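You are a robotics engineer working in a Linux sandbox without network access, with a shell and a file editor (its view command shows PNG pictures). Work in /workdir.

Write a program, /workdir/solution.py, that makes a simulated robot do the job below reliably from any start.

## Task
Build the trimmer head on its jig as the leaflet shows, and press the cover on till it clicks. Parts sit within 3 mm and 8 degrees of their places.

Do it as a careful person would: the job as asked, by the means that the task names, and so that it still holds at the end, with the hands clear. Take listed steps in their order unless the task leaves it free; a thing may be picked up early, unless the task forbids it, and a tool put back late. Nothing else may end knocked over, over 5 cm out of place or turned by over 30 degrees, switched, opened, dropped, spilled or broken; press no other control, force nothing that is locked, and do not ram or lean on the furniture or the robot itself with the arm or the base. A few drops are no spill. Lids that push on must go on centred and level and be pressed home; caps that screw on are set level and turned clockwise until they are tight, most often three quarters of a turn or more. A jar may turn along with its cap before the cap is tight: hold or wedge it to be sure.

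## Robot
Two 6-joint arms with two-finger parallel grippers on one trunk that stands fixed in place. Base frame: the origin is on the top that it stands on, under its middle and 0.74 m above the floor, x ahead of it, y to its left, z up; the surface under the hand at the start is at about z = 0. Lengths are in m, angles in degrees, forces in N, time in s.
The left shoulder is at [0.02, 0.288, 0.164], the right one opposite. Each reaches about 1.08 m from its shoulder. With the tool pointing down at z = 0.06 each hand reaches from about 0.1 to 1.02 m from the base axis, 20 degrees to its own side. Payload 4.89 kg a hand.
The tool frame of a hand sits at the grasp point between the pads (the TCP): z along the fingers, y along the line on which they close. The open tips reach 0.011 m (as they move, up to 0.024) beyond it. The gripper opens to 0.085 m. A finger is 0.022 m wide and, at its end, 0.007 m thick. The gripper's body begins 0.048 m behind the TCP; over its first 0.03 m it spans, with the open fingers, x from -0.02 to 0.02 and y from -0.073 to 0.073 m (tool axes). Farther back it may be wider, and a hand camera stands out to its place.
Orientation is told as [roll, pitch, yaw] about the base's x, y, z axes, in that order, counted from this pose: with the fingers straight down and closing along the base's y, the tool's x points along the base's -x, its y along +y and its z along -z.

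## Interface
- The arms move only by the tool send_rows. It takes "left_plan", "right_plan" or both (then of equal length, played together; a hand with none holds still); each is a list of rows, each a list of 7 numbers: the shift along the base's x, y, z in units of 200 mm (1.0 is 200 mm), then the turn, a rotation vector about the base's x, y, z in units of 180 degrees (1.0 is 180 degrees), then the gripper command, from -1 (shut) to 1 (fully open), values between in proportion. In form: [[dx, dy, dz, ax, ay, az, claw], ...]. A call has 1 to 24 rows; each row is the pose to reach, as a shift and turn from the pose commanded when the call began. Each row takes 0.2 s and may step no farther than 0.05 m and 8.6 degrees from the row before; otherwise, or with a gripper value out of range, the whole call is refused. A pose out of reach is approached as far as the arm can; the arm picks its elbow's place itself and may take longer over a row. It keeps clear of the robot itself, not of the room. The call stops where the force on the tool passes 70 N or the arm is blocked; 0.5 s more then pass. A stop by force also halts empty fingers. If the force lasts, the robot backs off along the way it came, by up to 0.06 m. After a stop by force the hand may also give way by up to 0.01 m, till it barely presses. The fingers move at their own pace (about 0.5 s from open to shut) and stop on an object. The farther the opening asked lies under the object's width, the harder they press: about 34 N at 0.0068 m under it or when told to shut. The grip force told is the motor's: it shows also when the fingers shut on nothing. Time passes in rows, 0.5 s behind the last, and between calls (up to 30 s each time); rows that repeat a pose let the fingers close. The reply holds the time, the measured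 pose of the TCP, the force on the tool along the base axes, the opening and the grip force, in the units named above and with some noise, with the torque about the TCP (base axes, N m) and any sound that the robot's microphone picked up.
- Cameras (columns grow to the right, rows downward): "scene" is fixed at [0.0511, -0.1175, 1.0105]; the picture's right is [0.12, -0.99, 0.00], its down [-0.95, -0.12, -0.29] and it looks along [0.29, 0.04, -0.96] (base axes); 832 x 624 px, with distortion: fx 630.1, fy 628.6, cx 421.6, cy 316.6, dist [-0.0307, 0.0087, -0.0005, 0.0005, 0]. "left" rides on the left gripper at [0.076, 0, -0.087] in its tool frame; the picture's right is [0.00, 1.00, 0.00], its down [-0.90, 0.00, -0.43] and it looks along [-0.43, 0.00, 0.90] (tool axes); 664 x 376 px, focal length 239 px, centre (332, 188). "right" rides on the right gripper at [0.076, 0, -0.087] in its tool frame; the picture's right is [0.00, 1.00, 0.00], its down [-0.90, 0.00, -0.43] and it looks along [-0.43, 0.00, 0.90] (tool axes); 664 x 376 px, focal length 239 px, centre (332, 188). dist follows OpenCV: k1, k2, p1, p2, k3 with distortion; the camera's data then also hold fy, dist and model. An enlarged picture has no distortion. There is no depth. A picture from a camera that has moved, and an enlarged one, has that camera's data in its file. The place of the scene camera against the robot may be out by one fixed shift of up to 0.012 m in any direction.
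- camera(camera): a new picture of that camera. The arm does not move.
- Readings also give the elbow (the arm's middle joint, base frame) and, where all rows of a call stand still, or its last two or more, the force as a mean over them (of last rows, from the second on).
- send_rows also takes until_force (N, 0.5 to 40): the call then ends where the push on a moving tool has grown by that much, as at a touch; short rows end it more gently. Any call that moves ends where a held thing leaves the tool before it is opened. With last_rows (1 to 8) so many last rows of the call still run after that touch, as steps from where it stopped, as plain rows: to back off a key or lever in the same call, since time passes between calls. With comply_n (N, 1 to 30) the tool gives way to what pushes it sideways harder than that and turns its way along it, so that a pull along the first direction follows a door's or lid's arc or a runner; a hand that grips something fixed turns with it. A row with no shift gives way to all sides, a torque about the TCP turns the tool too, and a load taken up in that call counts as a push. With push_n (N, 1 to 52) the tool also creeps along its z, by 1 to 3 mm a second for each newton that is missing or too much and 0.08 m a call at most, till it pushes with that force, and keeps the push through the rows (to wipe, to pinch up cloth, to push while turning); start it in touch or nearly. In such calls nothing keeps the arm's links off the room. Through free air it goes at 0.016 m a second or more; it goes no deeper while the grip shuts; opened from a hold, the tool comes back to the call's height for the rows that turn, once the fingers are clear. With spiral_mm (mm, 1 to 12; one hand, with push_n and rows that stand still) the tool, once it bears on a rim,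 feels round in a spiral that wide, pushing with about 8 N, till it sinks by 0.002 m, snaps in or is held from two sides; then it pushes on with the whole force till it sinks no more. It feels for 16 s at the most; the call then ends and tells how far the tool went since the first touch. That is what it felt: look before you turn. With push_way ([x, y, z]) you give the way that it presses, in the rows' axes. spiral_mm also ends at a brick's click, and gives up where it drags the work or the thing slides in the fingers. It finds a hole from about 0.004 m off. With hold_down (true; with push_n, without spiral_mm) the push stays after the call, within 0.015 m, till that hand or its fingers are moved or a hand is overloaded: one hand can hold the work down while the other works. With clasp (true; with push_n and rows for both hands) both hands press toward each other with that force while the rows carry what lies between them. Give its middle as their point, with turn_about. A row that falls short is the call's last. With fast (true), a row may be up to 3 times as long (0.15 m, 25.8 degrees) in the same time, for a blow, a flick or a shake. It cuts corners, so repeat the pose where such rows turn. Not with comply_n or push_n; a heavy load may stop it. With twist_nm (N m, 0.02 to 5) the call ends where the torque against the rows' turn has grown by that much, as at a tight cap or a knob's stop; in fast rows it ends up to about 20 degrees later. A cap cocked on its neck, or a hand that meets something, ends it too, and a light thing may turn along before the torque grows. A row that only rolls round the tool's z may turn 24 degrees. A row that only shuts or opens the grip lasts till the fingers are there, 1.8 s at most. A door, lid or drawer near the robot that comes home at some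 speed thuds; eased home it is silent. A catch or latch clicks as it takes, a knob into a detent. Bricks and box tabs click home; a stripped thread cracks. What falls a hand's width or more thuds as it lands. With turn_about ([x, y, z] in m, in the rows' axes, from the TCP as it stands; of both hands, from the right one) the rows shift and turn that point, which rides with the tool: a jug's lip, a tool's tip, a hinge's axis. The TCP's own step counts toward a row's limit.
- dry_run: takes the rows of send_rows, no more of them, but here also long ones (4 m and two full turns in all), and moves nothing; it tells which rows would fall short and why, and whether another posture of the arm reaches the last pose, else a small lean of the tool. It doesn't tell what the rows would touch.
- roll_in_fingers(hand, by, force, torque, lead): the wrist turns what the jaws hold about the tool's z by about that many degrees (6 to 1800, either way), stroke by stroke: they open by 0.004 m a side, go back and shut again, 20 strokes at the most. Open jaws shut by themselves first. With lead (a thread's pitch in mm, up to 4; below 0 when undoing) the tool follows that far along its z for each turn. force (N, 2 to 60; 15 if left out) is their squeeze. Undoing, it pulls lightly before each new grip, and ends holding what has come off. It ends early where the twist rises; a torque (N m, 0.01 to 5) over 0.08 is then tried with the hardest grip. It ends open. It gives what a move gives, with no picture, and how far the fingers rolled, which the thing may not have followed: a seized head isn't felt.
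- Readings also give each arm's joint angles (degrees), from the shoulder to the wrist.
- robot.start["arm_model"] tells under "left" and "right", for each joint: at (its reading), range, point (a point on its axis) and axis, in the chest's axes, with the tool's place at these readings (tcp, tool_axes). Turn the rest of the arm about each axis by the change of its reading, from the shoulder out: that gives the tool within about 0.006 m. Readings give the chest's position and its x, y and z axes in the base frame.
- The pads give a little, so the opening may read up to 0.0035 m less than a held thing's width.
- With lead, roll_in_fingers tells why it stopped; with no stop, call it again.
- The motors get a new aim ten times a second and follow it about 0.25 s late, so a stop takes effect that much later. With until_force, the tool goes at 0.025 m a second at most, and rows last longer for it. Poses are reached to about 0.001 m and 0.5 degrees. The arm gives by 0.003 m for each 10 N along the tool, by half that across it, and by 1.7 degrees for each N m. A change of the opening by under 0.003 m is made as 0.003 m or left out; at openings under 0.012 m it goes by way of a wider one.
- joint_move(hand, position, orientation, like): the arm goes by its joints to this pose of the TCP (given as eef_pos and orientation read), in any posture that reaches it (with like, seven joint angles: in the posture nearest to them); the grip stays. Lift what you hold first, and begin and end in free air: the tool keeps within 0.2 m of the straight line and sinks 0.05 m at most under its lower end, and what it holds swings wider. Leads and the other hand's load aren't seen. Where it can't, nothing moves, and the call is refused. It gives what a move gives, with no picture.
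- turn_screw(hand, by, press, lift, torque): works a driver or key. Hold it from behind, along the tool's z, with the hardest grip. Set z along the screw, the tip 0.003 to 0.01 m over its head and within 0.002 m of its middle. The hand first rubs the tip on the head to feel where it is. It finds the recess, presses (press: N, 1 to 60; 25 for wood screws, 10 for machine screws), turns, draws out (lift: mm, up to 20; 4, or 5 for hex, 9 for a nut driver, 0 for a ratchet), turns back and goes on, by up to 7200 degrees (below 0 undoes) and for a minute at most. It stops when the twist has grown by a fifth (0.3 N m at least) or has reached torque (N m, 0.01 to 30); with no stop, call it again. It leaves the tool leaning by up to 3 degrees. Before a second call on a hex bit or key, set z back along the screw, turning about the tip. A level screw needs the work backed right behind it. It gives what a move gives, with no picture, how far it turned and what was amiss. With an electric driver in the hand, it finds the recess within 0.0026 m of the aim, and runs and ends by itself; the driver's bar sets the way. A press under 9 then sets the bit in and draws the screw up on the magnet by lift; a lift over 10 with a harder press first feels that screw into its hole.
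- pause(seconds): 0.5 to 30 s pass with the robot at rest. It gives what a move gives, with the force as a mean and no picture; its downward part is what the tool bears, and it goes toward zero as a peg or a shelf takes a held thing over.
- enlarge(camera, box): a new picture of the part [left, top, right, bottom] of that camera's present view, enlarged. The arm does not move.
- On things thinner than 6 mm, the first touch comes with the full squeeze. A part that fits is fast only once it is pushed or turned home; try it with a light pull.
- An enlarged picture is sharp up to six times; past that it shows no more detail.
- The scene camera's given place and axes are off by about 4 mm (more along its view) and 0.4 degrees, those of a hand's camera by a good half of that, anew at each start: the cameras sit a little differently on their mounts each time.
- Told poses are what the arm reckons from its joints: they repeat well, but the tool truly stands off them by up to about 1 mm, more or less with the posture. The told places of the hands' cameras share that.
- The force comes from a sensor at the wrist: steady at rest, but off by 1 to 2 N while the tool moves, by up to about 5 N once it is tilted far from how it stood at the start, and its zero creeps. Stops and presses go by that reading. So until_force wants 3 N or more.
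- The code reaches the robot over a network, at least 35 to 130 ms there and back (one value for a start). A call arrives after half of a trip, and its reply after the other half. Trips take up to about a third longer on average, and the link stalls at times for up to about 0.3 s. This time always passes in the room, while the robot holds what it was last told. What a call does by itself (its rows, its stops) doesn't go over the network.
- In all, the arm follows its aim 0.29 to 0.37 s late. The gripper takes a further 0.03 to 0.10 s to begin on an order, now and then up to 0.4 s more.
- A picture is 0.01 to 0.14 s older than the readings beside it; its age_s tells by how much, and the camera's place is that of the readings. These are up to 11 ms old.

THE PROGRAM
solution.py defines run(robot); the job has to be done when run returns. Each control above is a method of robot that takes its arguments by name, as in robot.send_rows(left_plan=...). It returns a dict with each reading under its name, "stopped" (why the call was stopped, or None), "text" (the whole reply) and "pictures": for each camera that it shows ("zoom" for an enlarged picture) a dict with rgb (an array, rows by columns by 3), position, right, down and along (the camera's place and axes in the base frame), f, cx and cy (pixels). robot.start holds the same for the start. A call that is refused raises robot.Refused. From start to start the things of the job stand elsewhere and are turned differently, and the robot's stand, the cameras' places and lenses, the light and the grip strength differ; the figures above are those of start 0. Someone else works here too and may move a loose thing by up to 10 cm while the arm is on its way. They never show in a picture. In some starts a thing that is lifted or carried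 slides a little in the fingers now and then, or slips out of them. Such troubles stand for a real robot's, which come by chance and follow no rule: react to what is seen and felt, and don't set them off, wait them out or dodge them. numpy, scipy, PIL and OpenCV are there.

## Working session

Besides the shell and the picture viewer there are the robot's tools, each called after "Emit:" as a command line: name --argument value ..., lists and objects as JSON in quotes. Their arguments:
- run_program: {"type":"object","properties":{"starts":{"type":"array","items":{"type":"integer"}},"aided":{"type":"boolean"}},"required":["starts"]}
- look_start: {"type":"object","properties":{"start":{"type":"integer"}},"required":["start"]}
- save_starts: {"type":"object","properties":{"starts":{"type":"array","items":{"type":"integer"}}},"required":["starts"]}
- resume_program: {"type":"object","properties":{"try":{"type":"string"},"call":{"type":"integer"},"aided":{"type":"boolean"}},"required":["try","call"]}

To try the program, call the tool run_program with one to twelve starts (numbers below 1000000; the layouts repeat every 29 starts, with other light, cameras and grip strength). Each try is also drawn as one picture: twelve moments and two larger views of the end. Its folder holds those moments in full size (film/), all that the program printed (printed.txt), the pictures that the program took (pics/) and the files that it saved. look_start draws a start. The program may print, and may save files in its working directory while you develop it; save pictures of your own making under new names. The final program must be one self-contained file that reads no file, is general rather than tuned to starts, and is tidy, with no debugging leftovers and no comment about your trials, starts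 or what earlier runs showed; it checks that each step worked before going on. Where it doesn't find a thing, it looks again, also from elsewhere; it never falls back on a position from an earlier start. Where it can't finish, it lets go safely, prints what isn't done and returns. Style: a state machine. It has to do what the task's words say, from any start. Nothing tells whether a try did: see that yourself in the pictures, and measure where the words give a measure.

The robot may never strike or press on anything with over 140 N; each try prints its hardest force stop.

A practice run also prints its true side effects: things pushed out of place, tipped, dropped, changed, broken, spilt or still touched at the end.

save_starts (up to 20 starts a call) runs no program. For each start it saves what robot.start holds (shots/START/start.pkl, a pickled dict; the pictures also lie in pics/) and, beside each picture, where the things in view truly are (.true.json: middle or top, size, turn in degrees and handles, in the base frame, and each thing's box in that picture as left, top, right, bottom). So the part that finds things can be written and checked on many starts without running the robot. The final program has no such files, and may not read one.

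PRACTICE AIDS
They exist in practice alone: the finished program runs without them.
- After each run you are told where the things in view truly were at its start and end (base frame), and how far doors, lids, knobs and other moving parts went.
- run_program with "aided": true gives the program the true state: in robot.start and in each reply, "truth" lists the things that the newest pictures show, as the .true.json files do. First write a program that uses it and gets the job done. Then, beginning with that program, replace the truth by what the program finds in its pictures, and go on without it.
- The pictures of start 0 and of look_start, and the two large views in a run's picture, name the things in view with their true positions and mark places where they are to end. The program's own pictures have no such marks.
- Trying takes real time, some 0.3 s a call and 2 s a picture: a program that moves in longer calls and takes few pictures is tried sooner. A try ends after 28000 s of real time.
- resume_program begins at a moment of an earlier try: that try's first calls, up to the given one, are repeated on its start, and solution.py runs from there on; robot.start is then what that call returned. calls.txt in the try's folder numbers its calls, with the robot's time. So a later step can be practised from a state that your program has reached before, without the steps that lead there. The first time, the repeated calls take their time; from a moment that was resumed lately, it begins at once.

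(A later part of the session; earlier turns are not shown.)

View /workdir/scratch/c1.png

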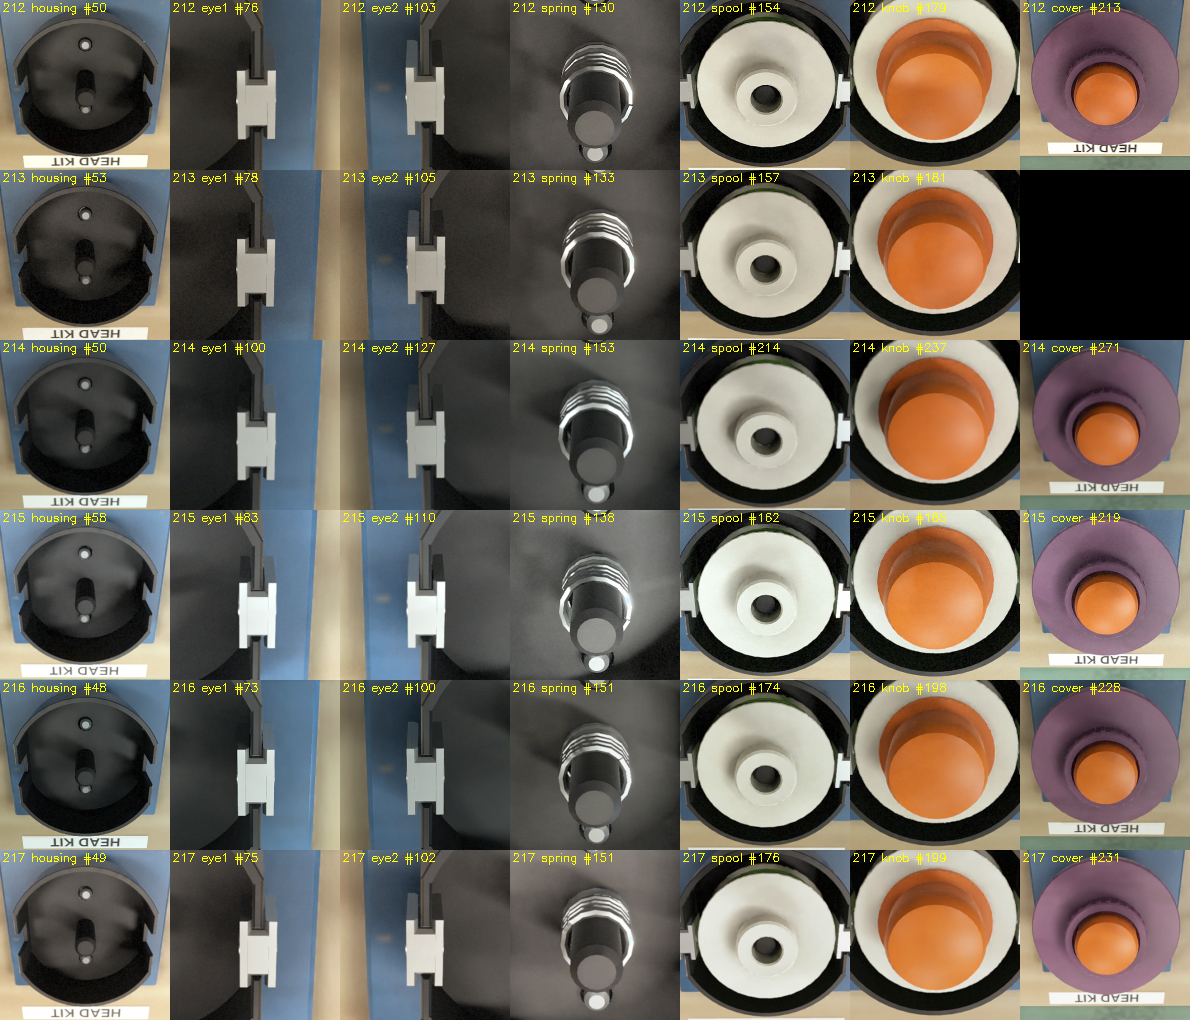

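View /workdir/scratch/c2.png

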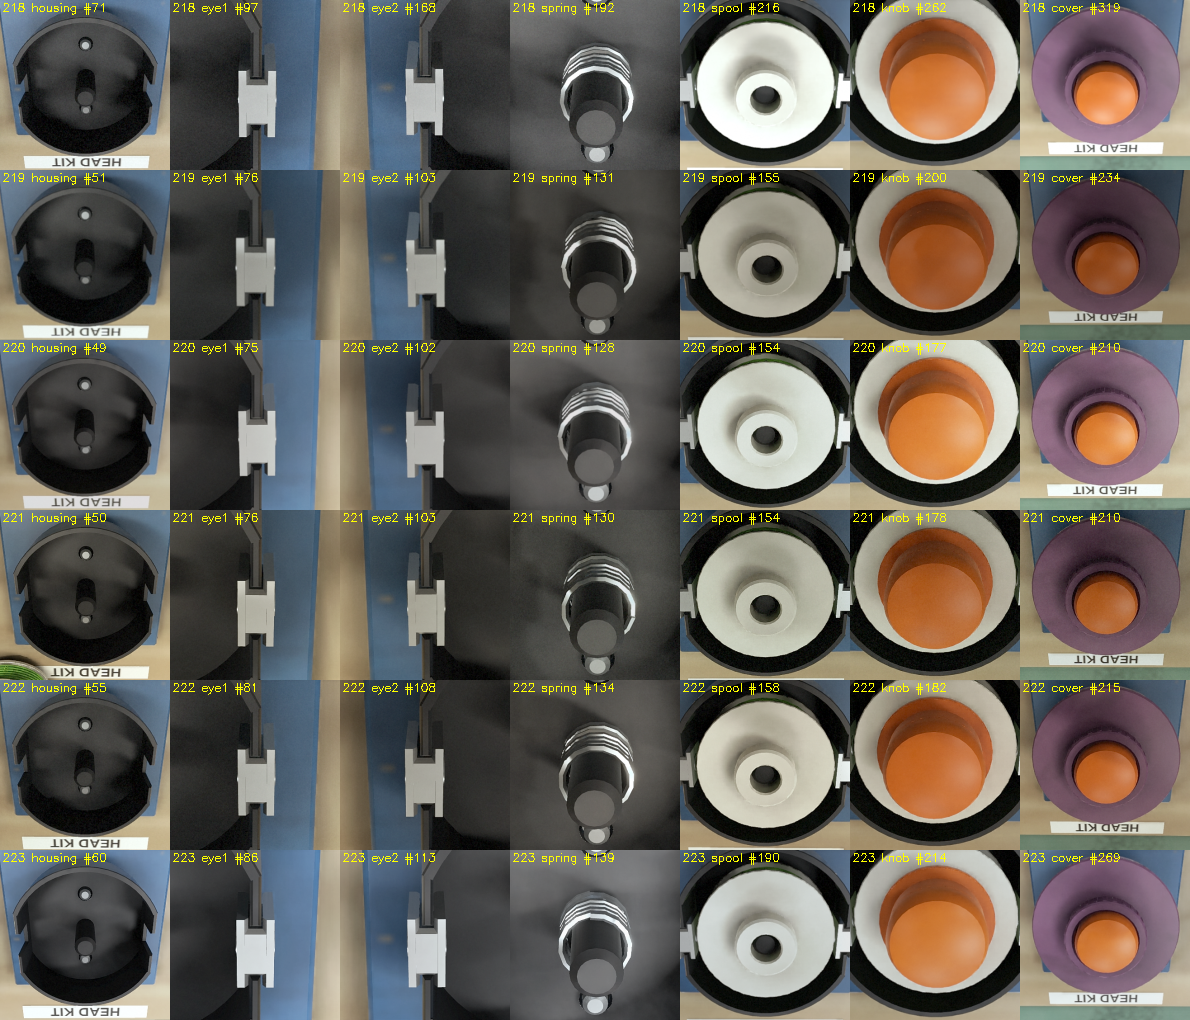

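View /workdir/scratch/c3.png

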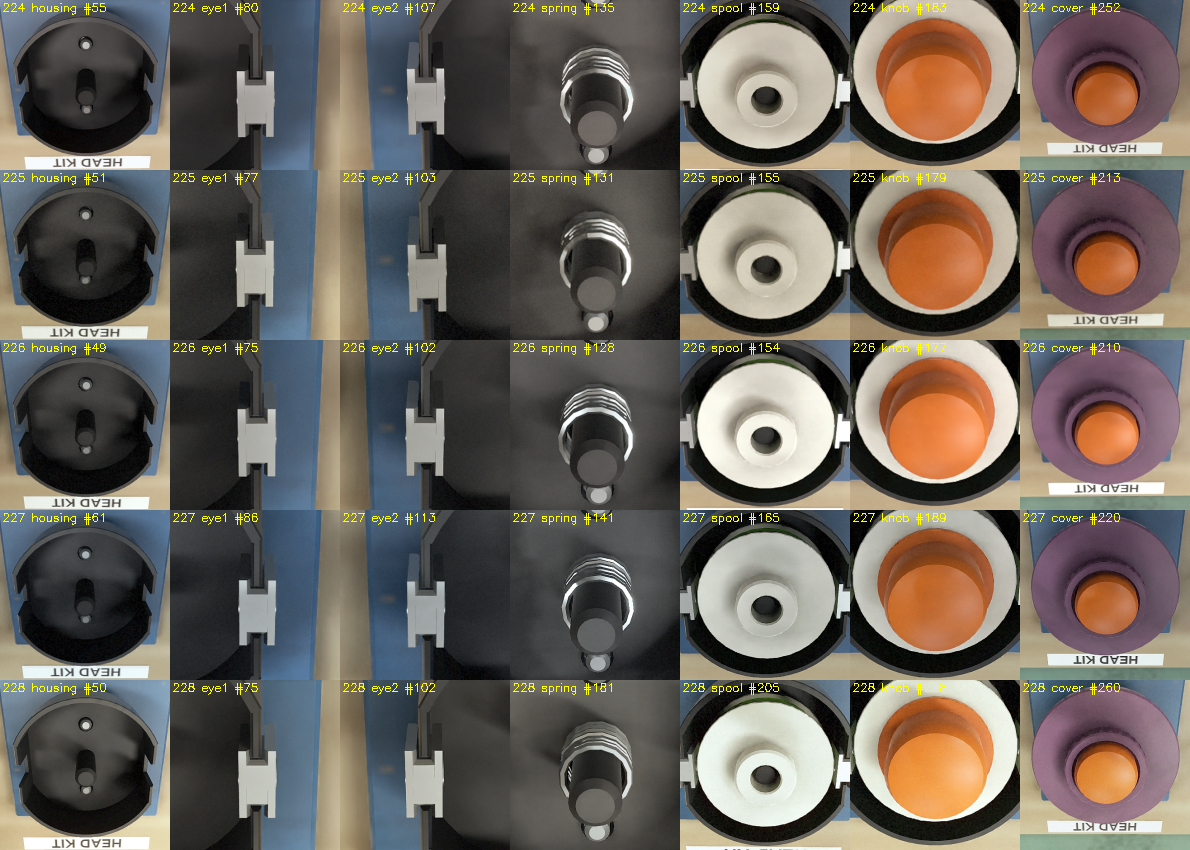

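```bash
cd /workdir && f=$(ls runs/025_start213/pics/*_zoom.png | tail -1); cp $f scratch/last213.png; cat ${f%png}json; tail -2 runs/025_start213/printed.txt
```

```text
{"position": [0.2987, 0.0004, 0.2458], "right": [-0.0003, 1.0, 0.0034], "down": [0.9028, -0.0012, 0.4301], "along": [0.4301, 0.0032, -0.9028], "f": 557.6, "cx": 335.5, "cy": 207.9, "age_s": 0.034}the cover is in place
the head is built and its cover has clicked
```

View /workdir/scratch/last213.png

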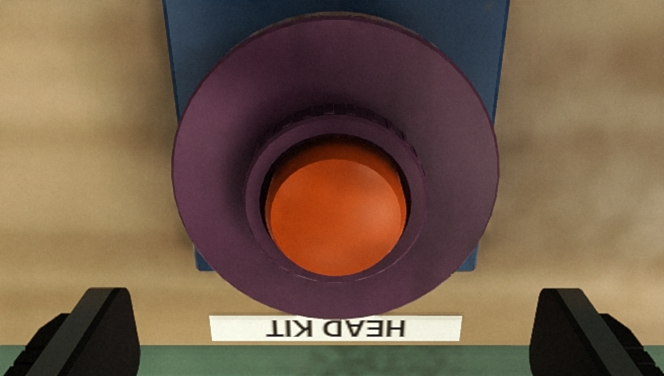

